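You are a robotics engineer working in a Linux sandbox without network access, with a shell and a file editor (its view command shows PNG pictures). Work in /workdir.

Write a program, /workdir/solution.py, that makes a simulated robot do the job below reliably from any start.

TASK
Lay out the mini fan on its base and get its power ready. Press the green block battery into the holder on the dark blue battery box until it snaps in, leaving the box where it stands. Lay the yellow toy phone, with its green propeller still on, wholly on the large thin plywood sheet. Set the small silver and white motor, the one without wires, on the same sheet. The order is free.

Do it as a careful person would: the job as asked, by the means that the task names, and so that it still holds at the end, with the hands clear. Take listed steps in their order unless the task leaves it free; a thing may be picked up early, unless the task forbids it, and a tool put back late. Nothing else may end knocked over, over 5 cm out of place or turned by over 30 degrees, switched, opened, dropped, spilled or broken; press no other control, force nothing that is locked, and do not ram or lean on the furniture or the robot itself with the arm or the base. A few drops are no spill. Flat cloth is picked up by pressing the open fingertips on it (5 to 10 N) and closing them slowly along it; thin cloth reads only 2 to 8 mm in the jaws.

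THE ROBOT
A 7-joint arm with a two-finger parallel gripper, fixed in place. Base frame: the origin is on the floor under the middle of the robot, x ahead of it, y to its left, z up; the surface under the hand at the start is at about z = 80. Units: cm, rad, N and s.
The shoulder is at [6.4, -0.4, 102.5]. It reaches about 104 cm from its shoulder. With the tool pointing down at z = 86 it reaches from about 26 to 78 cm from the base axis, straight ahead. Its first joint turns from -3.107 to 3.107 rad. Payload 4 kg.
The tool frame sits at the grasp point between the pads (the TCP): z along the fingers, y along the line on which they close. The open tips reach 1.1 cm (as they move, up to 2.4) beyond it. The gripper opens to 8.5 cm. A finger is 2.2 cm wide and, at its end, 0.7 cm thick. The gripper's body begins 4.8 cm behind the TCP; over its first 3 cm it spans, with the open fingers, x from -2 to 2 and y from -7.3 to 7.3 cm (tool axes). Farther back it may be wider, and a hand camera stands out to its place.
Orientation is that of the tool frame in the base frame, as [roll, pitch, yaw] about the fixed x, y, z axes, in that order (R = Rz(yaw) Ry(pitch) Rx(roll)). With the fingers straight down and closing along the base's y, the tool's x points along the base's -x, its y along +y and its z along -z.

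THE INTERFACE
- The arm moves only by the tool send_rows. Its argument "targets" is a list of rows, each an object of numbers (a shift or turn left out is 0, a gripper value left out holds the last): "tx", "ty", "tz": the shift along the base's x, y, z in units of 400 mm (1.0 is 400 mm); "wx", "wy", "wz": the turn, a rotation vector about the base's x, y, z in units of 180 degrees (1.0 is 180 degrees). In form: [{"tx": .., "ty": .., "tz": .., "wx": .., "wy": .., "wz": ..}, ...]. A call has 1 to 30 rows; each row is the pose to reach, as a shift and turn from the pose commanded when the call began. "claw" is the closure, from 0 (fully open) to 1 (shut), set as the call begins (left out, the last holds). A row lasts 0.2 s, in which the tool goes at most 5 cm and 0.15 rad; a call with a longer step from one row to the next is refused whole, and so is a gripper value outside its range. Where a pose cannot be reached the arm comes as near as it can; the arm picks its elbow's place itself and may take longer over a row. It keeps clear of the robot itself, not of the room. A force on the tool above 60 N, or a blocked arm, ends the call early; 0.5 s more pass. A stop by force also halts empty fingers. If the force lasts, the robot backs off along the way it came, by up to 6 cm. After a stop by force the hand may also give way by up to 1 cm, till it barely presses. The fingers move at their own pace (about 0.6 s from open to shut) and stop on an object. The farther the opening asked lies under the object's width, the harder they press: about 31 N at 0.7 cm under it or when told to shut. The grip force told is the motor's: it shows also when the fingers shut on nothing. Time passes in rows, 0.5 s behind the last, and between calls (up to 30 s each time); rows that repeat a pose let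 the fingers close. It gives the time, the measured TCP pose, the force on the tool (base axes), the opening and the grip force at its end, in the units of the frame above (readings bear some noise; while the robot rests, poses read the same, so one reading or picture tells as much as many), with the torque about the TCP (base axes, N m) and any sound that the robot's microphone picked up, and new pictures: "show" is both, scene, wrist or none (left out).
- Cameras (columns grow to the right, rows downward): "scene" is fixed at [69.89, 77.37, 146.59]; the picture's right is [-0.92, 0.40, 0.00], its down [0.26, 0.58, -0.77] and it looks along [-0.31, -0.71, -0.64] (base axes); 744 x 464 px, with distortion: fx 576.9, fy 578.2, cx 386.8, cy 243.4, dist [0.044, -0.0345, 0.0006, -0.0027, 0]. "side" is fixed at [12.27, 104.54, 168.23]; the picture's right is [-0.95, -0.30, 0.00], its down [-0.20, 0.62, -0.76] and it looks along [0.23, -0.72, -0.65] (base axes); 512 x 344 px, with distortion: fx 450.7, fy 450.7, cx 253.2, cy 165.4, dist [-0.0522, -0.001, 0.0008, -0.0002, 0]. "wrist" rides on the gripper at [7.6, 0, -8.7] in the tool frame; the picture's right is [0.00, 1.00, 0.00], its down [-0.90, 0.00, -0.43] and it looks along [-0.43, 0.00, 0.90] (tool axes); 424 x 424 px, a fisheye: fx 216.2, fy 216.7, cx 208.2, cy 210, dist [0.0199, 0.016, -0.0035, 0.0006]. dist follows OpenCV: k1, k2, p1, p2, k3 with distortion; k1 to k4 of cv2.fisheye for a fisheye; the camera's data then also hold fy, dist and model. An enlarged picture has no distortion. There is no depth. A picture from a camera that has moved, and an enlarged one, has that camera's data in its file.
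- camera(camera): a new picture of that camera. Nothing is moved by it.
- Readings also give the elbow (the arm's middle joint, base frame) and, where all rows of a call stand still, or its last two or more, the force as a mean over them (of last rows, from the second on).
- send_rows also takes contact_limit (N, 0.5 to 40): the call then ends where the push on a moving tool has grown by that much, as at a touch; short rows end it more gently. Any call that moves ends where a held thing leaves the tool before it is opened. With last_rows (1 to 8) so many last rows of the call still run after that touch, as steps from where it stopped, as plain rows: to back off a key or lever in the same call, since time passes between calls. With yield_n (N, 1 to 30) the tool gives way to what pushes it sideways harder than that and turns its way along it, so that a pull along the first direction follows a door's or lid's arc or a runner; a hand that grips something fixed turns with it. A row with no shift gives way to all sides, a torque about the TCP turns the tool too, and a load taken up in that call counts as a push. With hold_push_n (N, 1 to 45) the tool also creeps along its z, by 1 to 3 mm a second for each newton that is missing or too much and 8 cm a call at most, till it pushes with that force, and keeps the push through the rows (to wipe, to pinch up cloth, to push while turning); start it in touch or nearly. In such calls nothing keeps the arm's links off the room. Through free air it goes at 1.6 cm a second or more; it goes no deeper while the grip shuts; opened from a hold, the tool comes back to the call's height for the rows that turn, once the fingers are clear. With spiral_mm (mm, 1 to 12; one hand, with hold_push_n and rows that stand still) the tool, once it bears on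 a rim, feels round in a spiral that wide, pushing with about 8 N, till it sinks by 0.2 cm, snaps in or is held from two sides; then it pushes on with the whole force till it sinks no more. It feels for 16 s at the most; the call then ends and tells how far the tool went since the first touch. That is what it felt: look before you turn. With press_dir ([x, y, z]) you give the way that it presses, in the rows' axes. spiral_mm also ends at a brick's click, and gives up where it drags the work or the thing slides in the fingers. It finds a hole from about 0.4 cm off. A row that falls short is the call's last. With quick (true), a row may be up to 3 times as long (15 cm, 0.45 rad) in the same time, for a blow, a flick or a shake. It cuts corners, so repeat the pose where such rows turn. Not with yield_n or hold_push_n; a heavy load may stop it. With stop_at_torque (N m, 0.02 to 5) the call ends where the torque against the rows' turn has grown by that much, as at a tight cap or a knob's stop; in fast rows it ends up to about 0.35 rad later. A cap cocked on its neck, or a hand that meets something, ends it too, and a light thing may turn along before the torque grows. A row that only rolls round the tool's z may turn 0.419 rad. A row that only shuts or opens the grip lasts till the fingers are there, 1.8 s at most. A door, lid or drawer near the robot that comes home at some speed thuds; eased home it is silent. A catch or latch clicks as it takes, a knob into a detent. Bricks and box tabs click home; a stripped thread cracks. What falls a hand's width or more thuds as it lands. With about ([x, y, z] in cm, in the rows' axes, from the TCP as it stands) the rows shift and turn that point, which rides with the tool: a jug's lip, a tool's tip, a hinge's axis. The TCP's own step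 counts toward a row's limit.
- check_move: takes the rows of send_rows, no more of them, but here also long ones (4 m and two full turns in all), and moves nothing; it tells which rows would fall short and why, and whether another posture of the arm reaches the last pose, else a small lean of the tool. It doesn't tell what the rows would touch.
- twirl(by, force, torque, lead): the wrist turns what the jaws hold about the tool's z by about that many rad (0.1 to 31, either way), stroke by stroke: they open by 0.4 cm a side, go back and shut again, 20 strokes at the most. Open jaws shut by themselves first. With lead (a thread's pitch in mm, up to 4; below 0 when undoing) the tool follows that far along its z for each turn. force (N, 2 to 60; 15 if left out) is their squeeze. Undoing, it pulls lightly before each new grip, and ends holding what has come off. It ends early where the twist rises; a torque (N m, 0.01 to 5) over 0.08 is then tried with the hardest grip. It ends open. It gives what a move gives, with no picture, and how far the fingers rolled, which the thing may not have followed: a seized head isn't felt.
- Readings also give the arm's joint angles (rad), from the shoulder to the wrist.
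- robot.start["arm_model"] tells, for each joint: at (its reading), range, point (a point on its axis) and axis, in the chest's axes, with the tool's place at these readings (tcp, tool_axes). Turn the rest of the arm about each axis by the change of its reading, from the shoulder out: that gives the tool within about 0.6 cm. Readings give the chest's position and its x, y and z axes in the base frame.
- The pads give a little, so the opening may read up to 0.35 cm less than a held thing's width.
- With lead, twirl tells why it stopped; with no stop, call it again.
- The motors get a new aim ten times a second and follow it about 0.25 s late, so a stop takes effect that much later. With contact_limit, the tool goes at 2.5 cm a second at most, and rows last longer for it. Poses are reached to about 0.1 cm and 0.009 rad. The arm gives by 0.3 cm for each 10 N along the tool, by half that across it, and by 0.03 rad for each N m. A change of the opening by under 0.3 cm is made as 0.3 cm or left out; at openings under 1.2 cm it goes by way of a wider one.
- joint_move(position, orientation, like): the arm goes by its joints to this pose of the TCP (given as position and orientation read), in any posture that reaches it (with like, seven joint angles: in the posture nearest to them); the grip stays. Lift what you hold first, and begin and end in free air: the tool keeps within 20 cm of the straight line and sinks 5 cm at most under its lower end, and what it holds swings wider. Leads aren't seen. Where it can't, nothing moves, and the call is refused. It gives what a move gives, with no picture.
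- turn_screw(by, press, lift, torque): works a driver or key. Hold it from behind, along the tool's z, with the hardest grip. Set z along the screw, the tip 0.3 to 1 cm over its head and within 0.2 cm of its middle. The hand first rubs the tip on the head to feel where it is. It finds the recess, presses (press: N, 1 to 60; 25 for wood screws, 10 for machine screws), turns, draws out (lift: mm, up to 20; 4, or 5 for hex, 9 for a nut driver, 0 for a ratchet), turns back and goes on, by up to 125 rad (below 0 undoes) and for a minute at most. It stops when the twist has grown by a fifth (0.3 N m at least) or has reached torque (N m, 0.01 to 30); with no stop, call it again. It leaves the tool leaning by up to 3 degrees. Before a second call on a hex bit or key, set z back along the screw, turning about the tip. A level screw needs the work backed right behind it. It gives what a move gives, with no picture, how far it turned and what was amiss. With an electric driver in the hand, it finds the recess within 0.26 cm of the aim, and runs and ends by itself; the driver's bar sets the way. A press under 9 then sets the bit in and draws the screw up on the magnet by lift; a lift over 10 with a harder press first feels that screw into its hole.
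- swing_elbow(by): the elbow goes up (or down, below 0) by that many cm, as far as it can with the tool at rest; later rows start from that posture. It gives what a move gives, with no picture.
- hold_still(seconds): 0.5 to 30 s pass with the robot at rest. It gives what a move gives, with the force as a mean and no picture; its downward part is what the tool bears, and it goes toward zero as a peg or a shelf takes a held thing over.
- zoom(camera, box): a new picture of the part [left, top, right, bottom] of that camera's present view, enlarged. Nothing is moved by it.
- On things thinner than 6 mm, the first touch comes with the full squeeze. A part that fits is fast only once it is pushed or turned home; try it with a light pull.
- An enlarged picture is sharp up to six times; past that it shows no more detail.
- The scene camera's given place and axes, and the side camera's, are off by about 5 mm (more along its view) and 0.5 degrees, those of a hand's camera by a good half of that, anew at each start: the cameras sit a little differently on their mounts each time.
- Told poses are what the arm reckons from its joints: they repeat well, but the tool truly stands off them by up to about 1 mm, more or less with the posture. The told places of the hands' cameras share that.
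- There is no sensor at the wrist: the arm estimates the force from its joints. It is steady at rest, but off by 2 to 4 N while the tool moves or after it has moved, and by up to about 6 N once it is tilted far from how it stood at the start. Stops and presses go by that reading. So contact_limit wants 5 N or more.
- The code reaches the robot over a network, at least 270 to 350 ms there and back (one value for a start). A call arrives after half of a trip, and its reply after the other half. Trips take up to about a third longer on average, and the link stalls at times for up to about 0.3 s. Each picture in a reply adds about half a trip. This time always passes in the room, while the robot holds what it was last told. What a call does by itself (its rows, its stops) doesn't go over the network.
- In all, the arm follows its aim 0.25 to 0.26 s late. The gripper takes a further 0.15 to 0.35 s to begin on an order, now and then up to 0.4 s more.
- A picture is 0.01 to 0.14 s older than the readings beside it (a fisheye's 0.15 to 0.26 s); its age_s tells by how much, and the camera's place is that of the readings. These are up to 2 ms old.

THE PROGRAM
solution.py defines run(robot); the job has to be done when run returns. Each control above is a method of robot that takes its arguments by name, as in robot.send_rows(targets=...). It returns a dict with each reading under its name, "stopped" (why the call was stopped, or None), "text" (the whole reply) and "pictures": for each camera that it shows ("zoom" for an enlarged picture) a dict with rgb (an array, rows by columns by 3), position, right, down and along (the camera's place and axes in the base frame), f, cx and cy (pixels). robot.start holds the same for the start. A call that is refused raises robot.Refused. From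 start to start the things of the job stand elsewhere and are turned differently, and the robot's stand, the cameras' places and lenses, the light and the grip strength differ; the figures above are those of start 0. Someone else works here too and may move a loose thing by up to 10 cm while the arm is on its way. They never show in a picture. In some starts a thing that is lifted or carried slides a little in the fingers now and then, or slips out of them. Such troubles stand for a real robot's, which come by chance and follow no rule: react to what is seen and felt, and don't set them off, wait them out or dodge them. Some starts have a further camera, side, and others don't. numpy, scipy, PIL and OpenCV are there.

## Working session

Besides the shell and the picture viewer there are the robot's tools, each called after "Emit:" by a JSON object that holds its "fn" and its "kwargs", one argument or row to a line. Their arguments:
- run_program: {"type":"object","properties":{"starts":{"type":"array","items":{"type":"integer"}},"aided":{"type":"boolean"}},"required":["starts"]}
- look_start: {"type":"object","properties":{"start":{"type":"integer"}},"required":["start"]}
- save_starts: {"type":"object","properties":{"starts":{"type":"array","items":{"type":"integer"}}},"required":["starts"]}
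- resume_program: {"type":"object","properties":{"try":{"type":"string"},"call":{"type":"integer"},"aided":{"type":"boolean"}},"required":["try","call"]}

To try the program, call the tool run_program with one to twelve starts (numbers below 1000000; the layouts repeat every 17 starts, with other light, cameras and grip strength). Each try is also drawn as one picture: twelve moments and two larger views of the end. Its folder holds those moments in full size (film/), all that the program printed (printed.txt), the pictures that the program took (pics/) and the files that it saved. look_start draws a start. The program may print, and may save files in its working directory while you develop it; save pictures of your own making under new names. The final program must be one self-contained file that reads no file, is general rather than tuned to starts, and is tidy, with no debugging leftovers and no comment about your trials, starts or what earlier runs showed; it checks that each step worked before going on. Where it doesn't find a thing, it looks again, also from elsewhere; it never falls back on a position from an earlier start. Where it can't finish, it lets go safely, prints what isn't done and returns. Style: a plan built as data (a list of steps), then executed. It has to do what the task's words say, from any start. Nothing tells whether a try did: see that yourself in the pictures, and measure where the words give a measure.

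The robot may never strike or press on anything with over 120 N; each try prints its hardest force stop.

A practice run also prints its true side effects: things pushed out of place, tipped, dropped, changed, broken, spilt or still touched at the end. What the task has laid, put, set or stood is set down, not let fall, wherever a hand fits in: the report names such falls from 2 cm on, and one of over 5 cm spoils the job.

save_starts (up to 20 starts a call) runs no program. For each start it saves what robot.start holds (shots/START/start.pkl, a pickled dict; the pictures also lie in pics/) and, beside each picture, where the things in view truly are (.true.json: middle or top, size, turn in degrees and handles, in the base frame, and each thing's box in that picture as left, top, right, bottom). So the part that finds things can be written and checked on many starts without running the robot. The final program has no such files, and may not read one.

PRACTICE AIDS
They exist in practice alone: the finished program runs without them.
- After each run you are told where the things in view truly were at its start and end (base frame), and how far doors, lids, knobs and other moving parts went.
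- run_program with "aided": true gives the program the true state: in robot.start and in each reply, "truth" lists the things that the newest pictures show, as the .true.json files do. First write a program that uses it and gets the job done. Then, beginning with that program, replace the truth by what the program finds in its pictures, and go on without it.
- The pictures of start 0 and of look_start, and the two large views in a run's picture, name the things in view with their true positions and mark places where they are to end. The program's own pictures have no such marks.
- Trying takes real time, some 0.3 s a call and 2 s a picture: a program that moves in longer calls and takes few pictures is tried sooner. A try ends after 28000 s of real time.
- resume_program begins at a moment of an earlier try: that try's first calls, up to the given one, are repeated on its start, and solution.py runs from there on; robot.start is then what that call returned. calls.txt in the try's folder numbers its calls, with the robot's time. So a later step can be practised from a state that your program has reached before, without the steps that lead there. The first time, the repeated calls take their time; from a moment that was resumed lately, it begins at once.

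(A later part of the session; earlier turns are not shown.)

View /workdir/pics/a.png

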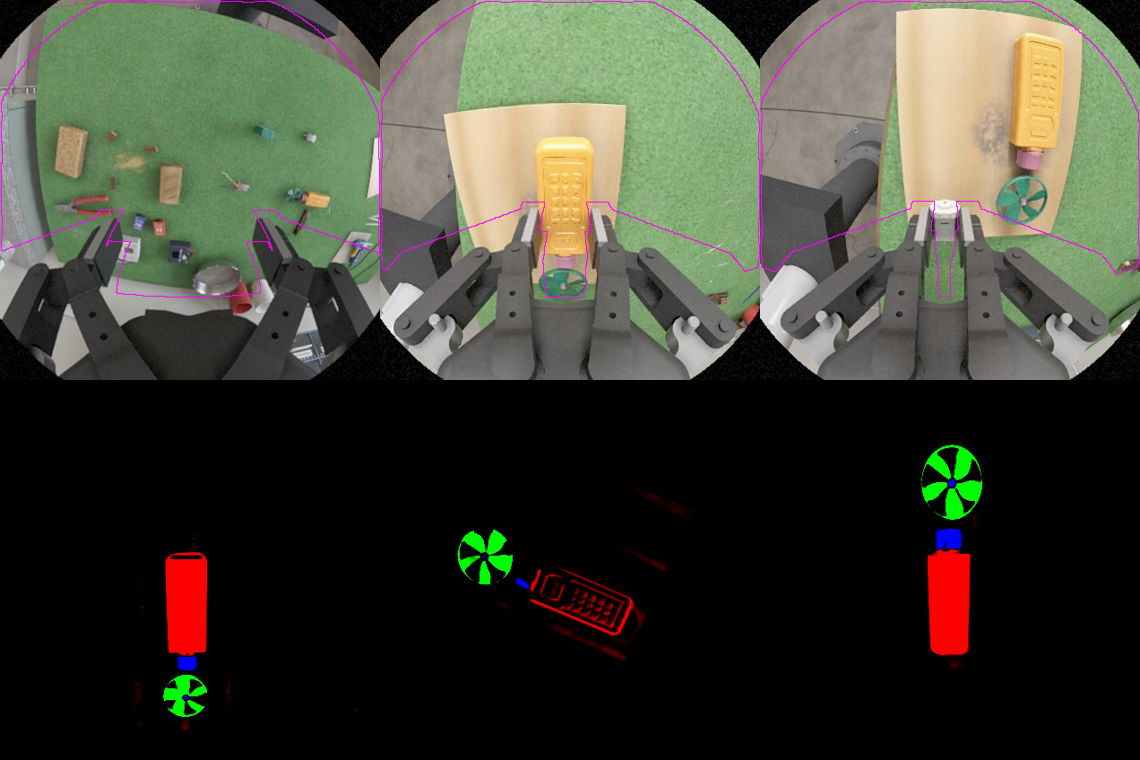

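```bash
cd /workdir && wc -l src/*.py && cat build.sh && cat src/a_head.py src/b_view.py
```

```text
  110 src/a_head.py
  106 src/b_view.py
  119 src/c_find.py
   77 src/d_battery.py
   57 src/e_calib.py
  209 src/f_arm.py
  133 src/g_bench.py
  164 src/h_hand.py
  219 src/i_job.py
 1194 total
#!/bin/sh
# build.sh [dev [verbose]]
cd /workdir
cat src/*.py > solution.py
if [ "$1" = dev ]; then printf '\nVERBOSE = %s\nSAVE = True\n' "${2:-False}" >> solution.py; cat dev/hook.py >> solution.py; fi
python -m py_compile solution.py && wc -l solution.py
"""Snap the block battery into its box and lay the toy phone and the spare motor on the sheet.

Lengths are in cm, angles in rad, forces in N. Everything is found with the hand's camera.
"""

import itertools
import math
from contextlib import suppress
from dataclasses import dataclass, replace
from functools import cached_property, partial
from typing import Callable

import cv2
import numpy as np
from scipy.optimize import least_squares
from scipy.spatial.transform import Rotation

UP = np.array([0.0, 0.0, 1.0])
FINGERS_DOWN = np.diag([-1.0, 1.0, -1.0])
FULL_OPENING = 8.5
TIP = 2.4  # how far the nearly shut fingertips reach beyond the TCP
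FINGER_HALF_WIDTH = 1.1


class Setback(Exception):
    """Something did not go as planned; the step has to begin again with a fresh look."""


# --------------------------------------------------------------------------- geometry

def wrap(angle):
    return (angle + math.pi) % math.tau - math.pi


def about_z(angle):
    cos, sin = math.cos(angle), math.sin(angle)
    return np.array([[cos, -sin, 0.0], [sin, cos, 0.0], [0.0, 0.0, 1.0]])


def about_y(angle):
    cos, sin = math.cos(angle), math.sin(angle)
    return np.array([[cos, 0.0, sin], [0.0, 1.0, 0.0], [-sin, 0.0, cos]])


def unit(vectors):
    return vectors / np.linalg.norm(vectors, axis=-1, keepdims=True)


def ramp(value, low, high):
    return np.clip((value - low) / (high - low), 0.0, 1.0)


def grid(half, cell):
    """A level square of points round the origin; x runs along the columns, y along the rows."""
    steps = np.arange(-math.ceil(half / cell), math.ceil(half / cell) + 1) * cell
    x, y = np.meshgrid(steps, steps)
    return np.stack([x, y, np.zeros_like(x)], axis=-1)


@dataclass(frozen=True, eq=False)
class Frame:
    """A place and an orientation; the columns of axes are the frame's own x, y and z."""
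    origin: np.ndarray
    axes: np.ndarray

    @classmethod
    def level(cls, origin, yaw=0.0):
        return cls(np.array(origin, float), about_z(yaw))

    @classmethod
    def tool(cls, origin, heading, lean=0.0):
        """Fingers down, the camera behind them, their tips leaning by lean toward heading."""
        return cls(np.array(origin, float), about_z(heading) @ about_y(-lean) @ FINGERS_DOWN)

    @property
    def yaw(self):
        """The turn about the vertical, read from the y axis; for the tool it is the heading."""
        return math.atan2(-self.axes[0, 1], self.axes[1, 1])

    @property
    def lean(self):
        fingers = about_z(-self.yaw) @ self.axes[:, 2]
        return math.atan2(fingers[0], -fingers[2])

    def __matmul__(self, other):
        return Frame(self.outward(other.origin), self.axes @ other.axes)

    def inverse(self):
        return Frame(-self.origin @ self.axes, self.axes.T)

    def outward(self, points):
        return self.origin + np.asarray(points) @ self.axes.T

    def inward(self, points):
        return (np.asarray(points) - self.origin) @ self.axes

    def moved(self, shift):
        return replace(self, origin=self.origin + shift)

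    def toward(self, other, share):
        turn = Rotation.from_matrix(other.axes @ self.axes.T).as_rotvec()
        return Frame(self.origin + share * (other.origin - self.origin),
                     Rotation.from_rotvec(share * turn).as_matrix() @ self.axes)

    def distance(self, other):
        return float(np.linalg.norm(self.origin - other.origin))

    def angle(self, other):
        return float(Rotation.from_matrix(self.axes @ other.axes.T).magnitude())


# --------------------------------------------------------------------------- pictures

MAT_TONE = np.array([0.6, 1.0, 0.52], np.float32)  # the green mat under white light


@dataclass(frozen=True, eq=False)
class View:
    """A picture of the hand's camera, with the camera's place and the gripper's state."""
    picture: dict
    tool: Frame
    opening: float
    mount: np.ndarray  # the camera's shift and turn from its told place, in its own axes

    @cached_property
    def camera(self):
        told = np.array([self.picture[axis] for axis in ("right", "down", "along")], float).T
        return Frame(np.array(self.picture["position"], float), told) @ Frame(
            self.mount[:3], Rotation.from_rotvec(self.mount[3:]).as_matrix())

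    @cached_property
    def lens(self):
        picture = self.picture
        return (np.array([picture["f"], picture.get("fy", picture["f"])]),
                np.array([picture["cx"], picture["cy"]]))

    def project(self, points):
        focal, middle = self.lens
        local = self.camera.inward(points)
        side, depth = local[..., :2], local[..., 2:]
        if self.picture.get("model") != "fisheye":
            return middle + focal * side / np.maximum(depth, 1e-3)
        radius = np.linalg.norm(side, axis=-1, keepdims=True) + 1e-9
        angle = np.arctan2(radius, depth)
        bent = angle * np.polyval([*self.picture["dist"][::-1], 1.0], angle ** 2)
        return middle + focal * side / radius * bent

    def rays(self, pixels):
        """The lines of sight of pixels of an enlarged picture."""
        focal, middle = self.lens
        side = (pixels - middle) / focal
        return np.concatenate([side, np.ones_like(side[..., :1])], -1) @ self.camera.axes.T

    def on_level(self, pixels, height):
        eye, rays = self.camera.origin, self.rays(pixels)
        return eye + rays * (height - eye[2]) / rays[..., 2:]

    def sample(self, image, points):
        pixels = self.project(points).astype(np.float32)
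        return cv2.remap(image, pixels[..., 0], pixels[..., 1], cv2.INTER_LINEAR)

    def shows(self, points):
        """Which points lie in the picture and not behind the gripper."""
        pixels, size = self.project(points), np.array(self.picture["rgb"].shape[1::-1])
        shown = np.all((pixels > 1) & (pixels < size - 2), axis=-1)
        if self.picture.get("model") == "fisheye":
            shown &= np.linalg.norm(pixels - self.lens[1], axis=-1) < 1.06 * self.lens[0][0]
        eye = self.tool.inward(self.camera.origin)
        sight = self.tool.inward(points) - eye
        tip = TIP + 0.25 - 1.3 * (self.opening / FULL_OPENING) ** 3
        shown &= np.arctan2(-sight[..., 0], sight[..., 2]) < 1.0  # farther over, the palm is in the way
        for face in (FINGER_HALF_WIDTH + 0.2, -FINGER_HALF_WIDTH - 0.2):
            share = (face - eye[0]) / np.minimum(sight[..., 0], -1e-6)
            aside = np.abs(eye[1] + share * sight[..., 1]) - self.opening / 2
            back = tip - (eye[2] + share * sight[..., 2])
            inner, outer = -0.25 - 0.5 * ramp(back, 3.0, 6.0), 1.3 + 6.0 * ramp(back, 1.0, 6.0)
            shown &= (share > 1) | (back < 0) | (aside < inner) | (aside > outer)
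        return shown

    @cached_property
    def tone(self):
        """The colours, balanced and scaled so that the mat has MAT_TONE."""
        smooth = cv2.GaussianBlur(self.picture["rgb"].astype(np.float32), (0, 0), 0.7)
        red, green, blue = np.moveaxis(smooth, -1, 0)
        felt = (green > 1.15 * np.maximum(red, blue)) & (red > 0.8 * blue) & (green > 30)
        felt_colour = np.median(smooth[felt], axis=0) if felt.mean() > 0.02 else 125 * MAT_TONE
        return smooth * (MAT_TONE / felt_colour).astype(np.float32)

    @cached_property
    def tints(self):
        """For each named colour, how well each pixel matches it, from 0 to 1."""
        red, green, blue = np.moveaxis(self.tone, -1, 0)
        high, low = self.tone.max(-1), self.tone.min(-1)
        scale = green + 0.08
        warmth = (red - blue) / (red + 0.08)
        glare = ramp(self.picture["rgb"][..., 0].astype(np.float32), 195, 225)
        green_excess, blue_excess = (green - red) / scale, (blue - red) / scale
        teal = (ramp(blue_excess + 0.6 * green_excess, 0.25, 0.31) * ramp(green_excess, 0.2, 0.3)
                * ramp((green - blue) / scale, -0.12, -0.02) * ramp(green, 0.12, 0.2))
        mat = ramp((green - np.maximum(red, blue)) / scale, 0.1, 0.24) * (1 - teal)
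        grey = ramp((high - low) / (high + 0.08), 0.31, 0.2) * (1 - mat)
        tan = ramp(warmth, 0.16, 0.26) * ramp(red, 0.7, 1.0)
        return {
            "mat": mat,
            "teal": teal,
            "teal or glint": np.maximum(teal, (1 - mat) * ramp(green, 0.85, 1.0) * ramp(green_excess, 0.0, 0.04)),
            "amber": ramp(warmth, 0.56, 0.66) * ramp(red / scale, 0.9, 1.05) * ramp(red, 0.4, 0.7),
            "yellow": (ramp((green - blue) / scale, 0.38, 0.46) * ramp(red / scale, 0.85, 0.95)
                       * ramp(red, 0.7, 1.1) * ramp(green / (red + 0.08), 0.35, 0.48)),
            "pink": ramp(blue / scale, 0.78, 0.92) * ramp(red / scale, 1.03, 1.15),
            "wood": np.maximum(tan, glare) * (1 - mat),
            "metal": grey * ramp(high, 0.22, 0.36),
            "steel": grey * ramp(high, 0.22, 0.36) * ramp(low, 1.5, 1.1),
            "white": grey * ramp(low, 0.8, 1.15),
            "navy": ramp(green, 0.95, 0.7) * ramp(blue / (high + 0.01), 0.62, 0.78) * (1 - teal),
        }
```

```bash
cd /workdir && cat src/c_find.py src/d_battery.py
```

```text
# --------------------------------------------------------------------------- finding by outline

@dataclass(frozen=True)
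class Patch:
    """A rectangle of a thing's top view, or a rim round it, that should or shouldn't have a tint."""
    tint: str
    weight: float
    length: float
    width: float
    x: float = 0.0
    y: float = 0.0
    rim: float = 0.0

    def cover(self, points, cell):
        along = np.abs(points[..., 0] - self.x) - self.length / 2
        across = np.abs(points[..., 1] - self.y) - self.width / 2

        def within(margin):
            return ramp(margin - along, -cell / 2, cell / 2) * ramp(margin - across, -cell / 2, cell / 2)

        inside = within(self.rim) - within(0.0) if self.rim else within(0.0)
        return inside / inside.sum()


@dataclass(frozen=True)
class Thing:
    """What a thing looks like from above. Its frame lies over the middle of its body."""
    name: str
    size: tuple  # of the body, along its x, y and z
    span: tuple  # x from, x to and half the width of the whole thing
    level: float  # how high its frame lies over what it rests on
    cell: float  # the detail needed to make it out
    sure: float  # the score that it reaches in a close picture
    patches: tuple
    turns: int = 24

    @property
    def radius(self):
        return math.hypot(max(map(abs, self.span[:2])), self.span[2])

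    @property
    def corners(self):
        rear, front, side = self.span
        return np.array([[x, y, 0.0] for x in (rear, front) for y in (-side, side)])


def printed(*words):
    """Patches for white words on a dark ground, each given as (length, height, x, y)."""
    return tuple(Patch("white", sign / len(words), *word, rim=rim)
                 for word in words for sign, rim in ((1.0, 0.0), (-1.0, 0.2)))


SHEET = Thing("plywood sheet", (20.0, 15.0, 0.6), (-10.0, 10.0, 7.5), 0.6, 0.6, 0.6, (
    Patch("wood", 0.5, 20.0, 15.0), Patch("mat", -0.5, 20.0, 15.0),
    Patch("wood", -0.5, 20.0, 15.0, rim=2.0), Patch("mat", 0.5, 20.0, 15.0, rim=2.0)))
PHONE = Thing("toy phone", (8.3, 3.4, 2.1), (-4.3, 11.0, 2.3), 1.05, 0.35, 0.5, (
    Patch("yellow", 0.65, 8.3, 3.4), Patch("yellow", -0.5, 8.3, 3.4, rim=0.9),
    Patch("pink", 0.15, 1.3, 1.7, x=5.3), Patch("teal", 0.3, 3.6, 3.6, x=8.6)))
MOTOR = Thing("spare motor", (2.7, 2.0, 1.6), (-1.5, 2.3, 1.0), 0.8, 0.2, 0.6, (
    Patch("metal", 0.7, 2.6, 1.9), Patch("metal", -0.7, 2.8, 2.1, rim=0.7),
    Patch("white", 0.25, 0.55, 1.7, x=-1.0), Patch("metal", 0.15, 0.7, 0.2, x=1.9),
    Patch("amber", -9.0, 4.6, 4.6), Patch("metal", -1.2, 4.8, 3.5, rim=1.0)))
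MOTOR_ON_SHEET = replace(MOTOR, patches=(
    Patch("metal", 0.4, 2.6, 1.9), Patch("wood", -0.4, 1.9, 1.9, x=0.35), Patch("wood", 0.4, 2.8, 2.1, rim=0.7),
    Patch("steel", -0.4, 2.8, 2.1, rim=0.7), Patch("white", 0.2, 0.55, 1.7, x=-1.0)))
BOX = Thing("battery box", (6.6, 5.7, 2.6), (-3.3, 3.3, 2.85), 2.6, 0.4, 0.3, (
    Patch("navy", 0.8, 6.6, 5.7), Patch("navy", -0.6, 7.6, 6.7, rim=1.5),
    Patch("mat", 0.3, 7.6, 6.7, rim=1.5)))
BOX_PRINT = replace(BOX, cell=0.1, turns=72, patches=printed(
    (1.2, 0.45, -1.76, -0.31), (1.32, 0.45, 1.64, -0.31), (1.3, 0.39, -2.25, -2.23),
    (1.39, 0.33, 2.185, -2.215), (0.86, 0.24, -1.01, -2.04)))
BATTERY = Thing("block battery", (2.62, 1.71, 4.5), (-2.0, 2.0, 2.0), 2.0, 0.25, 0.6, (
    Patch("teal", 1.0, 2.4, 1.7), Patch("pink", -12.0, 9.0, 9.0),
    Patch("teal", -1.0, 8.0, 4.6, rim=1.0)))


def match(thing, view, centre, half, cell, yaws):
    """How well the thing fits at each point round centre, and at which of the yaws it does so."""
    reach = max(math.hypot(abs(patch.x) + patch.length / 2 + patch.rim,
                           abs(patch.y) + patch.width / 2 + patch.rim) for patch in thing.patches)
    margin = math.ceil(reach / cell)
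    points = centre + grid(half + margin * cell, cell)
    shown = view.shows(points)
    seen = {tint: view.sample(view.tints[tint], points) * shown
            for tint in {patch.tint for patch in thing.patches}}
    stencil = grid((margin - 0.5) * cell, cell)
    inner = np.s_[margin:-margin, margin:-margin]
    scores = []
    for yaw in yaws:
        turned = stencil @ about_z(yaw)
        kernels = dict.fromkeys(seen, 0.0)
        for patch in thing.patches:
            kernels[patch.tint] = kernels[patch.tint] + patch.weight * patch.cover(turned, cell)
        scores.append(sum(cv2.filter2D(seen[tint], -1, kernels[tint])[inner] for tint in seen))
    return points[inner], np.max(scores, axis=0), np.asarray(yaws)[np.argmax(scores, axis=0)]


def sightings(thing, view, centre, half, count=1):
    """The best few (score, frame) of the thing within half of centre, at the height of centre."""
    all_round = np.linspace(0.0, math.tau, thing.turns, endpoint=False)
    points, scores, yaws = match(thing, view, centre, half, thing.cell, all_round)
    found = []
    for _ in range(count):
        best = np.unravel_index(scores.argmax(), scores.shape)
        found.append((float(scores[best]), Frame.level(points[best], yaws[best])))
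        scores[np.linalg.norm(points - points[best], axis=-1) < 1.5 * thing.radius] = -1.0
    return found


def outline_fit(thing, view, centre, half):
    """The score and the exact frame of a flat-lying thing near centre."""
    (_, rough), = sightings(thing, view, centre, half)
    points, scores, yaws = match(thing, view, rough.origin, 3 * thing.cell, thing.cell / 4,
                                 rough.yaw + np.linspace(-1.0, 1.0, 21) * math.tau / thing.turns)
    weights = np.maximum(scores - scores.max() + 0.02, 0.0)
    return float(scores.max()), Frame.level(
        np.tensordot(weights, points, 2) / weights.sum(), np.average(yaws, weights=weights))


# --------------------------------------------------------------------------- the battery's shape

BATTERY_ROUNDING = 0.2
TERMINAL_LENGTH = 0.33  # the terminals stand out from the body's -z face
BATTERY_FOOT = BATTERY.size[2] / 2 + TERMINAL_LENGTH
BATTERY_CORNERS = np.array(list(itertools.product((-1, 1), repeat=3))) * (
    np.array(BATTERY.size) / 2 - BATTERY_ROUNDING)
STANCES = (  # the battery's axes in a level frame, and the height of its middle
    (np.eye(3), BATTERY_FOOT),
    (np.array([[0.0, 0.0, 1.0], [1.0, 0.0, 0.0], [0.0, 1.0, 0.0]]), BATTERY.size[1] / 2),
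    (about_y(math.pi / 2), BATTERY.size[0] / 2))
COMPASS = np.array([about_z(angle)[:2, 0] for angle in np.linspace(0.0, math.tau, 60, endpoint=False)])


class Silhouette:
    """The shape of a tint nearest to a point, described by how far it extends in some directions."""

    def __init__(self, view, near, tint="teal", directions=COMPASS):
        self.view, self.directions = view, directions
        self.pixel = float(view.camera.inward(near)[2] / view.lens[0][0])
        brush = cv2.getStructuringElement(cv2.MORPH_ELLIPSE, (int(0.1 / self.pixel) * 2 + 1,) * 2)
        mask = cv2.morphologyEx((view.tints[tint] > 0.5).astype(np.uint8), cv2.MORPH_CLOSE, brush)
        mask = cv2.morphologyEx(mask, cv2.MORPH_OPEN, brush)
        shapes = [shape for shape in cv2.findContours(mask, cv2.RETR_EXTERNAL, cv2.CHAIN_APPROX_SIMPLE)[0]
                  if cv2.contourArea(shape) * self.pixel ** 2 > 2.0]
        spot = tuple(view.project(near).tolist())
        nearest = max(shapes, key=lambda shape: cv2.pointPolygonTest(shape, spot, True), default=None)
        self.rim = None if nearest is None else nearest[:, 0]

    def misfit(self, battery, floor):
        """How far the battery's outline at this frame lies from the shape, where it is above floor."""
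        corners = battery.outward(BATTERY_CORNERS)
        radius = BATTERY_ROUNDING * self.view.lens[0][0] / self.view.camera.inward(corners)[:, 2:]
        expected = self.view.project(corners) @ self.directions.T + radius
        found = (self.rim @ self.directions.T).max(axis=0) + 0.5
        return (expected.max(axis=0) - found) * self.pixel * (corners[expected.argmax(axis=0), 2] > floor)

    def fit(self, frame_of, guess, doubt=math.inf, floor=-math.inf):
        """The score and frame for the values that match best; doubt is how far they may stray."""
        if self.rim is None:
            return 0.0, frame_of(guess)

        def residuals(values):
            return np.r_[self.misfit(frame_of(values), floor) / 0.04, (values - guess) / doubt]

        battery = frame_of(least_squares(residuals, guess, loss="soft_l1", max_nfev=30).x)
        return 1.0 - 3.0 * float(np.abs(self.misfit(battery, floor)).mean()), battery


def loose_battery_fit(view, near, ground):
    """The score and frame of the battery as it stands or lies on the ground."""
    def resting(axes, height):
        return lambda values: Frame(np.r_[values[:2], ground + height], about_z(values[2]) @ axes)

    fits = [(0.0, Frame.level(near))]
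    for tint in ("teal", "teal or glint"):
        shape = Silhouette(view, near, tint)
        if shape.rim is not None:
            middle = (shape.rim.min(axis=0) + shape.rim.max(axis=0)) / 2
            fits += [shape.fit(resting(axes, height), np.r_[view.on_level(middle, ground + height)[:2], yaw])
                     for axes, height in STANCES for yaw in (0.4, 1.2, 2.0, 2.8)]
    return max(fits, key=lambda fit: fit[0])


def held_battery_fit(view, hold, doubt):
    """The score and the battery's frame in the tool's, from the edge of its foot.

    The rest of its outline is no guide, as the pads mirror it. doubt is how far it may have
    shifted ahead, aside and up.
    """
    battery = view.tool @ hold
    shape = Silhouette(view, battery.origin, directions=COMPASS[COMPASS[:, 1] < -0.4])
    score, battery = shape.fit(
        lambda shift: battery.moved(about_z(view.tool.yaw) @ shift), np.zeros(3), np.array(doubt))
    return score, view.tool.inverse() @ battery
```

```bash
cd /workdir && cat src/e_calib.py src/f_arm.py
```

```text
# --------------------------------------------------------------------------- calibration on the felt

FELT_CELL = 0.05


def felt_grain(view, points):
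    green = cv2.GaussianBlur(view.picture["rgb"][..., 1].astype(np.float32), (0, 0), 0.7)
    flat = view.sample(green, points)
    shade = cv2.GaussianBlur(flat, (0, 0), 6.0)
    return (cv2.GaussianBlur(flat, (0, 0), 1.0) - shade) / (shade + 5.0)


def parabola_peak(before, best, after):
    return 0.5 * (before - after) / (before - 2 * best + after)


def felt_matches(first, second, centre, patch=16, stray=26):
    """The pixels at which two views show the same specks of the felt, as two arrays."""
    points = centre + grid(6.0, FELT_CELL)
    known, other = felt_grain(first, points), felt_grain(second, points)
    wide = patch + stray
    pairs = []
    for row, column in itertools.product(range(wide, len(points) - wide, 14), repeat=2):
        scores = cv2.matchTemplate(
            other[row - wide:row + wide + 1, column - wide:column + wide + 1],
            known[row - patch:row + patch + 1, column - patch:column + patch + 1], cv2.TM_CCOEFF_NORMED)
        y, x = np.unravel_index(scores.argmax(), scores.shape)
        if scores[y, x] > 0.55 and 0 < min(x, y) and max(x, y) < 2 * stray:
            shift = [x - stray + parabola_peak(*scores[y, x - 1:x + 2]),
                     y - stray + parabola_peak(*scores[y - 1:y + 2, x]), 0.0]
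            point = points[row, column]
            pairs.append((first.project(point), second.project(point + FELT_CELL * np.array(shift))))
    return np.reshape(pairs, (-1, 2, 2)).transpose(1, 0, 2)


def calibration(views, centre):
    """The camera's mount and the table's height at which all views of the felt agree."""
    matches = [felt_matches(views[0], view, centre) for view in views[1:]]
    if sum(len(pixels) > 15 for pixels, _ in matches) < len(matches) - 1:
        raise Setback("the views of the felt do not match")

    def residuals(values):
        mount, table, wobbles = values[:6], centre[2] + values[6], values[7:].reshape(-1, 3)

        def on_table(index, pixels):
            wobble = wobbles[index]
            return (replace(views[index], mount=mount).on_level(pixels, table - wobble[2]) + wobble)[:, :2]

        gaps = [on_table(0, first) - on_table(index, second)
                for index, (first, second) in enumerate(matches, 1)]
        return np.r_[np.concatenate(gaps).ravel() / 0.03, wobbles.ravel() / 0.03,
                     mount[:3] / 0.3, mount[3:] / 0.006, values[6] / 0.3]

    values = least_squares(residuals, np.zeros(7 + 3 * len(views)), loss="soft_l1", x_scale="jac").x
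    return values[:6], centre[2] + values[6]


# --------------------------------------------------------------------------- the arm and its camera

CLEAR = 8.0  # an empty hand travels with all its parts this high over the table
CABINET_DEPTH = 21.0  # a wall cabinet hangs over so much of the back of the bench ...
CABINET_HEIGHT = 22.5  # ... this high over it
FINGERTIPS = np.array([[x, 0.0, TIP] for x in (-FINGER_HALF_WIDTH, FINGER_HALF_WIDTH)])
HAND = np.array(  # points on the gripper's body, its cameras and the wrist, in the tool's frame
    [[x, y, z] for x in (-2.0, 2.0) for y in (-7.3, 7.3) for z in (-4.8, -8.0)]
    + [[x, y, z] for x in (-6.5, 9.2) for y in (-2.0, 2.0) for z in (-8.0, -11.5)]
    + [[9.0, y, z] for y in (-4.5, 4.5) for z in (-15.0, -19.0)]
    + [[4.8 * x, 4.8 * y, -z] for x, y in COMPASS[::5] for z in range(12, 37, 3)])


def best(options, complaint):
    """The choice with the lowest cost among (cost, choice); an infinite cost rules it out."""
    cost, choice = min(options, key=lambda option: option[0], default=(math.inf, None))
    if cost == math.inf:
        raise Setback(complaint)
    return choice


class Arm:
    """Moves the tool along straight lines, and knows which poses are within easy reach."""

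    def __init__(self, robot):
        self.robot, self.reading = robot, robot.start
        model = robot.start["arm_model"]
        joints = np.array(model["point"])
        self.shoulder = robot.start["chest position"] + np.r_[joints[0, :2], joints[1, 2]]
        self.upper_arm, self.forearm, self.hand = np.linalg.norm(
            np.diff([joints[1], joints[3], joints[5], model["tcp"]], axis=0), axis=1)
        self.table = 80.0
        self.bench_back = math.inf
        self.sounds = ""
        self.aim = self.pose  # the pose last commanded, which the next rows start from

    def call(self, control, **arguments):
        try:
            reply = getattr(self.robot, control)(**arguments)
        except self.robot.Refused as refusal:
            raise Setback(f"{control} was refused: {refusal}") from refusal
        self.reading = {**self.reading, **reply}
        self.sounds += str(reply.get("heard") or "")
        return reply

    @property
    def pose(self):
        return Frame(np.array(self.reading["position"], float),
                     Rotation.from_euler("xyz", self.reading["orientation"]).as_matrix())

    @property
    def opening(self):
        return self.reading["gripper_width"]

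    @property
    def upward_force(self):
        return self.reading["wrist_force"][2]

    def posture(self, pose):
        """Reach and bearing of the wrist, its twist (0 at the joint's stop) and its bend, elbow up."""
        fingers = pose.axes[:, 2]
        span = pose.origin - self.hand * fingers - self.shoulder
        reach, bearing = np.linalg.norm(span), math.atan2(span[1], span[0])
        cosine = (reach ** 2 + self.forearm ** 2 - self.upper_arm ** 2) / (2 * reach * self.forearm)
        slope = math.asin(span[2] / reach) - math.acos(np.clip(cosine, -1.0, 1.0))
        forearm = about_z(bearing) @ [math.cos(slope), 0.0, math.sin(slope)] @ pose.axes
        return reach, bearing, math.atan2(-forearm[1], -forearm[0]) % math.tau, math.acos(forearm[2])

    def strain(self, pose):
        """0 for an easy pose, more near a limit of the arm or the room, infinite beyond one."""
        reach, _, twist, bend = self.posture(pose)
        x, _, z = pose.outward(HAND).T
        to_cabinet = np.maximum(self.bench_back - CABINET_DEPTH - x, self.table + CABINET_HEIGHT - z)
        slack = np.array([(self.upper_arm + self.forearm - 1.2 - reach) / 5.0, (reach - 26.0) / 6.0,
                          (abs(wrap(twist)) - 0.17) / 0.4, (2.0 - bend) / 0.3,
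                          (z.min() - self.table - 1.0) / 4.0, to_cabinet.min() / 3.0])
        return math.inf if slack.min() < 0 else float(np.sum((1 - np.minimum(slack, 1)) ** 2))

    def effort(self, pose):
        """A small cost for the turn that it takes to come to the pose."""
        return 0.05 * abs(self.posture(pose)[2] - self.posture(self.pose)[2])

    def cleared(self, pose):
        """The pose, raised if need be so that the hand passes over all things on the bench."""
        lowest = pose.outward(np.vstack([HAND, FINGERTIPS]))[:, 2].min()
        return pose.moved(max(self.table + CLEAR - lowest, 0.0) * UP)

    def line(self, start, goal, step=4.0):
        """The rows' poses from start to goal, turning the way that avoids the wrist's stop."""
        _, old_bearing, old_twist, _ = self.posture(start)
        _, new_bearing, new_twist, _ = self.posture(goal)
        about = new_twist - old_twist + new_bearing - old_bearing
        spin = wrap(goal.yaw - start.yaw)
        if abs(spin) > 0.3:
            spin = about + wrap(spin - about)
        tilt = Rotation.from_matrix((about_z(spin) @ start.axes).T @ goal.axes).as_rotvec()
        rows = math.ceil(max(start.distance(goal) / step, (abs(spin) + np.linalg.norm(tilt)) / 0.14, 1))
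        return [Frame(start.origin + share * (goal.origin - start.origin),
                      about_z(share * spin) @ start.axes @ Rotation.from_rotvec(share * tilt).as_matrix())
                for share in np.linspace(0.0, 1.0, rows + 1)[1:]]

    def route(self, goal, step=4.0):
        """A line to the goal, or if that is too hard a detour that turns at an easy distance."""
        start = self.pose

        def drawn_in(pose, radius):
            outward = (pose.origin - self.shoulder) * [1.0, 1.0, 0.0]
            return pose.moved(radius * unit(outward) - outward)

        def through(*stops):
            return [pose for leg in itertools.pairwise([start, *stops, goal]) for pose in self.line(*leg, step)]

        routes = [through()] + [through(drawn_in(start, radius), drawn_in(goal, radius)) for radius in (56, 46)]
        return min(routes, key=lambda poses: (sum(self.strain(pose) == math.inf for pose in poses), len(poses)))

    def follow(self, poses, **options):
        """Sends the poses as rows; tells why the arm stopped early, or None."""
        for first in range(0, len(poses), 20):
            part = poses[first:first + 20]
            rows = [np.r_[(pose.origin - self.aim.origin) / 40.0,
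                          Rotation.from_matrix(pose.axes @ self.aim.axes.T).as_rotvec() / math.pi] for pose in part]
            stopped = self.call("send_rows", **options, targets=[
                dict(zip(("tx", "ty", "tz", "wx", "wy", "wz"), row.tolist())) for row in rows])["stopped"]
            arrived = not stopped and self.pose.distance(part[-1]) < 0.25 and self.pose.angle(part[-1]) < 0.02
            self.aim = part[-1].toward(self.pose, 0.3) if arrived else self.pose
            if stopped:
                return stopped
        return None

    def go(self, goal, step=4.0):
        """Moves through free air to the goal."""
        stopped = self.follow(self.route(goal, step))
        if stopped:
            raise Setback(stopped)
        if self.pose.distance(goal) > 1.5 or self.pose.angle(goal) > 0.1:
            raise Setback("the arm fell short of its goal")

    def shift(self, offset, step=2.0, **options):
        return self.follow(self.line(self.aim, self.aim.moved(offset), step), **options)

    def feel_down(self, height, step, force=6.0):
        """Lowers the TCP to the height or until it meets the force; tells how far it stayed above."""
        self.shift((height - self.aim.origin[2]) * UP, step, contact_limit=force)
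        return self.pose.origin[2] - height

    def rise(self):
        climb = self.cleared(self.pose).origin - self.pose.origin
        if climb[2] > 0.5:
            self.shift(climb)

    def travel(self, goal):
        self.rise()
        self.go(goal)

    def set_opening(self, opening):
        claw = float(np.clip(1.0 - opening / FULL_OPENING, 0.0, 1.0))
        self.call("send_rows", targets=[{}] * 3, claw=claw)

    def unfold(self, goal):
        """Goes to the goal by the joints, into the elbow-up posture that posture() describes."""
        _, bearing, twist, _ = self.posture(goal)
        self.call("joint_move", position=goal.origin.tolist(),
                  orientation=Rotation.from_matrix(goal.axes).as_euler("xyz").tolist(),
                  like=[bearing, 0.45, 0.0, 1.15, 0.0, 1.55, twist - math.pi])
        self.aim = self.pose


class Camera:
    """The hand's camera."""

    def __init__(self, arm):
        self.arm = arm
        self.mount = np.zeros(6)
        self.first = self.view_of("wrist")
        self.offset = self.first.tool.inward(self.first.camera.origin)

    def view_of(self, name):
        return View(self.arm.reading["pictures"][name], self.arm.pose, self.arm.opening, self.mount)

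    def wide_view(self):
        self.arm.call("camera", camera="wrist")
        return self.view_of("wrist")

    def close_view(self, point, radius):
        """An enlarged picture of what lies within the radius of the point."""
        local = self.arm.pose.inward(point)
        size = np.array(self.first.picture["rgb"].shape[1::-1])
        half = self.first.lens[0][0] * math.atan(radius / np.linalg.norm(local - self.offset))
        half = int(np.clip(half, 30, 0.4 * size.min()))
        middle = np.clip(self.first.project(self.first.tool.outward(local)), half, size - half).astype(int)
        self.arm.call("zoom", camera="wrist", box=np.r_[middle - half, middle + half].tolist())
        return self.view_of("zoom")

    def aimed(self, point, heading, lean, distance, tilt):
        """The tool's pose from which the camera sees the point at this distance and tilt."""
        eye = point + distance * about_z(heading) @ [-math.sin(tilt), 0.0, math.cos(tilt)]
        pose = Frame.tool(eye, heading, lean)
        return self.arm.cleared(pose.moved(-pose.axes @ self.offset))

    def vantage(self, point, distance, tilt):
        """An easy pose for a look at the point."""
        arm = self.arm
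        poses = [self.aimed(point, arm.pose.yaw + turn, lean, distance, tilt + 0.7 * lean)
                 for turn in np.linspace(0.0, math.tau, 16, endpoint=False)
                 for lean in (0.0, 0.15, 0.3, 0.5, 0.7, -0.2)]
        return best(((arm.strain(pose) + arm.effort(pose) + abs(pose.lean), pose) for pose in poses),
                    "there is no pose from which to look")
```

```bash
cd /workdir && cat src/g_bench.py src/h_hand.py
```

```text
# --------------------------------------------------------------------------- keeping track of things

OVERVIEWS = (  # TCP and heading of poses that show the whole bench, and others for a second look
    [((54, -12, 112), 0.2), ((52, 25, 112), 0.8), ((35, 49, 111), 1.35)],
    [((28, 56, 106), 2.2), ((50, 40, 106), 2.0), ((58, 8, 106), 1.5), ((44, -18, 106), 1.0)])


def margin_on(sheet, thing, frame):
    """How far the thing's outline keeps inside the edges of the sheet."""
    corners = sheet.inward(frame.outward(thing.corners))[:, :2]
    return float((np.array(SHEET.size[:2]) / 2 - np.abs(corners)).min())


def distance_to(thing, frame, points):
    """How far the nearest of the points lies from the thing, seen from above."""
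    local = frame.inward(points)[..., :2]
    nearest = np.clip(local, thing.corners[0, :2], thing.corners[-1, :2])
    return float(np.linalg.norm(local - nearest, axis=-1).min())


def is_upright(battery):
    return abs(battery.axes[2, 2]) > 0.7


class Bench:
    """Where the things were last seen, and how to find them again."""

    def __init__(self, arm, camera):
        self.arm, self.camera = arm, camera
        self.places = {}
        self.overview = []
        self.last_view = None
        self.calibrated = False

    def look_round(self, overview):
        views = []
        for origin, heading in overview:
            self.arm.travel(Frame.tool(origin, heading))
            views.append(self.camera.wide_view())
        self.overview = views

    def bare_mat(self, points):
        """For each point, whether any picture of the overview shows bare mat there."""
        return np.any([view.shows(points) & (view.sample(view.tints["mat"], points) > 0.5)
                       for view in self.overview], axis=0)

    def free_spot(self, radius):
        """The middle of a bare piece of the mat within easy reach."""
        points = grid(40.0, 0.5) + [50.0, 0.0, self.arm.table]
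        room = 0.5 * cv2.distanceTransform(self.bare_mat(points).astype(np.uint8), cv2.DIST_L2, 5)
        costs = np.linalg.norm(points[..., :2] - [42.0, 0.0], axis=-1) + 10 * np.maximum(radius - room, 0)
        return points[np.unravel_index(costs.argmin(), costs.shape)]

    def survey(self):
        """Takes the overview, finds the back of the bench and calibrates the camera on the felt."""
        arm, camera = self.arm, self.camera
        arm.unfold(Frame.tool(*OVERVIEWS[0][0]))
        self.look_round(OVERVIEWS[0])
        points = grid(50.0, 0.5) + [75.0, 0.0, arm.table]
        arm.bench_back = points[0, self.bare_mat(points).sum(axis=0) > 20, 0].max(initial=90.0)
        spot = self.free_spot(6.5)
        bearing = math.atan2(*(spot - arm.shoulder)[1::-1])
        views = []
        for twist, *aim in ((0.4, 0.0, 22, 0.2), (0.4, 0.4, 30, 0.55), (1.9, 0.0, 30, 0.4),
                            (3.4, 0.0, 21, 0.0), (3.4, -0.45, 26, 0.0), (1.9, -0.4, 23, -0.15)):
            arm.travel(camera.aimed(spot, bearing + twist, *aim))
            views.append(camera.close_view(spot, 6.5))
        camera.mount, arm.table = calibration(views, spot)
        self.overview = [replace(view, mount=camera.mount) for view in self.overview]
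        self.calibrated = True

    def on_sheet(self, point):
        return SHEET in self.places and distance_to(SHEET, self.places[SHEET], point) < 0.5

    def ground(self, point):
        return self.arm.table + SHEET.size[2] * self.on_sheet(point)

    def sight(self, thing, near, half=3.0):
        """Looks for the thing near a point from where the hand is; gives its frame or None."""
        ground = self.arm.table if thing is SHEET else self.ground(near)
        near = np.r_[near[:2], ground + thing.level]
        view = self.last_view = self.camera.close_view(near, thing.radius + half)
        if thing is BATTERY:
            score, frame = loose_battery_fit(view, near, ground)
        elif thing is BOX:
            score, frame = outline_fit(BOX_PRINT, view, near, half)
        elif thing is MOTOR and self.on_sheet(near):
            score, frame = outline_fit(MOTOR_ON_SHEET, view, near, half)
        else:
            score, frame = outline_fit(thing, view, near, half)
        known = thing in self.places and self.places[thing].distance(frame) < 1.0
        if score < thing.sure * (0.7 if known else 1.0):
            return None
        self.places[thing] = frame
        return frame

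    def inspect(self, thing, near):
        """Goes for a close look at the point; gives the thing's frame or None."""
        tilt = 0.4 if thing is BATTERY else 0.15
        self.arm.travel(self.camera.vantage(near, 16.0 + 1.1 * thing.radius, tilt))
        return self.sight(thing, near)

    def leads(self, thing, views, half):
        """The likeliest places of the thing within reach in these wide pictures, the best first."""
        found = [sighting for view in views for sighting in sightings(
            thing, view, np.r_[view.tool.origin[:2], self.arm.table + thing.level], half, count=4)]
        spots = []
        for score, frame in sorted(found, key=lambda sighting: -sighting[0]):
            spot = frame.origin
            within = np.linalg.norm(spot - self.arm.shoulder) < 92 and 18 < spot[0] < self.arm.bench_back - 10
            if score > 0.7 * thing.sure and within and all(np.linalg.norm(spot - seen) > 3 for seen in spots):
                spots.append(spot)
        return spots[:3]

    def places_to_try(self, thing):
        if thing in self.places:
            yield self.places[thing].origin
        else:
            yield from self.leads(thing, self.overview, 40.0)[:1]
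        yield from self.leads(thing, [self.camera.wide_view()], 25.0)[:2]
        for overview in OVERVIEWS:
            self.look_round(overview)
            yield from self.leads(thing, self.overview, 40.0)

    def find(self, thing):
        """The thing's frame from a close look: where it was, round about there, or anywhere."""
        for spot in self.places_to_try(thing):
            frame = self.inspect(thing, spot)
            if frame:
                return frame
        raise Setback(f"the {thing.name} was not found")


# --------------------------------------------------------------------------- picking up and setting down

GAP = 0.7  # between an open pad and the thing
GIVE = 0.03  # how far the arm yields for each newton
LEANS = (0.0, -0.17, 0.17, -0.35, 0.35)


@dataclass(frozen=True)
class Grasp:
    tool: Frame
    width: float
    cost: float

    @classmethod
    def at(cls, contact, tip_height, heading, lean, width, cost=0.0):
        """The pads on both sides of the contact point, their lowest corner at tip_height."""
        tool = Frame.tool(contact, heading, lean)
        depth = (contact[2] - tip_height - FINGER_HALF_WIDTH * abs(math.sin(lean))) / math.cos(lean)
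        return cls(tool.moved((depth - TIP) * tool.axes[:, 2]), width, cost + 2.0 * abs(lean))

    def clutter(self, view, own_tint, ground):
        """The share of the room for the open fingers in which the view shows other things."""
        along, aside = np.meshgrid(np.linspace(-1.4, 1.4, 9), np.linspace(0.5, GAP + 1.0, 6) + self.width / 2)
        finger = np.stack([along, aside, np.zeros_like(along)], axis=-1)
        middle = np.r_[self.tool.outward([0.0, 0.0, TIP])[:2], ground + 0.8]
        points = Frame.level(middle, self.tool.yaw).outward(np.concatenate([finger, -finger]))
        other = 1.0 - view.sample(np.maximum(view.tints["mat"], view.tints[own_tint]), points)
        return float(np.mean(other * view.shows(points)))


@dataclass(frozen=True)
class Load:
    """A thing in the hand."""
    thing: Thing
    hold: Frame  # the thing's frame in the tool's
    width: float
    source: Frame  # the tool's pose where it was picked up


class Hand:
    """Picks things up, carries them low over the bench and sets them down."""

    def __init__(self, arm, bench):
        self.arm, self.bench = arm, bench
        self.load = None

    def choose_goal(self, hold, goals, approach):
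        """The cost and the tool's pose for the easiest of the thing's (cost, frame) goals."""
        grip, cheapest = hold.inverse(), (math.inf, None)
        for cost, goal in sorted(goals, key=lambda goal: goal[0]):
            if cost >= cheapest[0]:
                break
            tool = goal @ grip
            cost += self.arm.strain(tool) + self.arm.strain(approach(tool)) + self.arm.effort(tool)
            if cost < cheapest[0]:
                cheapest = (cost, tool)
        return cheapest

    def choose_grasp(self, frame, grasps, goals, approach):
        arm = self.arm
        options = [(grasp.cost + arm.strain(grasp.tool) + arm.strain(arm.cleared(grasp.tool))
                    + arm.effort(grasp.tool), grasp) for grasp in grasps]
        return best(((cost + self.choose_goal(grasp.tool.inverse() @ frame, goals, approach)[0], grasp)
                     for cost, grasp in options if cost < math.inf), "no grasp is within reach")

    def close_in(self, thing, grasps_of, goals, approach):
        """Brings the open fingers just over the thing, checking its place on the way; gives the grasp."""
        arm, bench = self.arm, self.bench
        frame = bench.places[thing]
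        for _ in range(4):
            grasp = self.choose_grasp(frame, grasps_of(frame), goals, approach)
            arm.rise()
            for height in (arm.cleared(grasp.tool).origin[2] - grasp.tool.origin[2], 3.2):
                arm.go(grasp.tool.moved(height * UP))
                frame = bench.sight(thing, frame.origin)
                if not frame:
                    raise Setback(f"the {thing.name} is no longer where it was")
                planned = grasp.tool
                grasp = min(grasps_of(frame), key=lambda new: new.tool.distance(planned) + 10 * new.tool.angle(planned))
                if grasp.tool.distance(planned) > 0.8 or grasp.tool.angle(planned) > 0.2:
                    break
            else:
                arm.set_opening(grasp.width + 2 * GAP)
                arm.go(grasp.tool.moved(3.0 * UP))
                return grasp
        raise Setback(f"the {thing.name} does not keep its place")

    def pick(self, thing, grasps_of, goals, approach):
        """Grips the thing, last seen a moment ago, in a way that also suits one of its goals."""
        arm = self.arm
        grasp = self.close_in(thing, grasps_of, goals, approach)
        if all(arm.feel_down(grasp.tool.origin[2], 0.4, force) > 0.25 for force in (6.0, 9.0)):
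            raise Setback(f"the fingers met something beside the {thing.name}")
        arm.set_opening(0.0)
        if abs(arm.opening - grasp.width) > 0.45:
            raise Setback(f"the fingers did not close on the {thing.name}")
        frame = self.bench.places[thing]
        twist = wrap(arm.pose.yaw - grasp.tool.yaw)
        hold = arm.pose.inverse() @ replace(frame, axes=about_z(twist) @ frame.axes)
        self.load = Load(thing, hold.moved([0.0, -hold.origin[1], 0.0]), arm.opening, arm.pose)

    @property
    def holding(self):
        return self.load is not None and abs(self.arm.opening - self.load.width) < 0.5

    def check_load(self):
        if not self.holding:
            raise Setback(f"the {self.load.thing.name} slipped out of the fingers")

    def carry(self, goal):
        """Lifts the load and takes it to the goal, no higher than the way there needs."""
        arm, load = self.arm, self.load
        height = max(goal.origin[2], arm.pose.origin[2])
        tall = [self.bench.places[thing].origin for thing in (BOX, BATTERY)
                if load.thing is not BATTERY and thing in self.bench.places]
        if tall and any(distance_to(load.thing, pose @ load.hold, np.array(tall)) < 5.5 for pose in arm.route(goal)):
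            height += 3.5
        for pose in (arm.pose, goal):
            lifted = pose.moved((height - pose.origin[2]) * UP)
            if lifted.distance(arm.pose) > 0.2 or lifted.angle(arm.pose) > 0.02:
                arm.go(lifted, step=2.5)
                self.check_load()

    def release(self, gap=GAP):
        """Takes any push off the load, opens the fingers and lifts the hand clear."""
        arm, load = self.arm, self.load
        if arm.upward_force > 7.0:
            arm.shift(GIVE * (arm.upward_force - 3.0) * UP)
        self.bench.places[load.thing] = arm.pose @ load.hold
        arm.set_opening(load.width + 2 * gap)
        self.load = None
        arm.rise()

    def set_down(self, goal):
        """Lowers the load from over the goal until it rests, and lets go."""
        arm = self.arm
        arm.go(goal.moved(1.6 * UP))
        above = arm.feel_down(goal.origin[2] - 0.6, 0.2) - 0.6
        if above > 0.25 and self.holding:
            above = arm.feel_down(goal.origin[2] - 0.6, 0.15) - 0.6
        self.check_load()
        if above > 1.2:
            raise Setback(f"something is in the way under the {self.load.thing.name}")
        self.release()

    def recover(self):
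        """Puts a load back where it came from, or notes where it was lost, and clears the hand."""
        arm = self.arm
        if self.holding:
            with suppress(Setback):
                self.carry(self.load.source.moved(4.2 * UP))
                self.set_down(self.load.source)
        if self.holding:
            arm.feel_down(arm.table + TIP, 0.3, 8.0)
            self.release()
        if self.load:
            self.bench.places[self.load.thing] = arm.pose @ self.load.hold
            self.load = None
        elif arm.opening > 0.5:
            arm.set_opening(arm.opening + GAP)
        arm.rise()
        arm.set_opening(FULL_OPENING)
```

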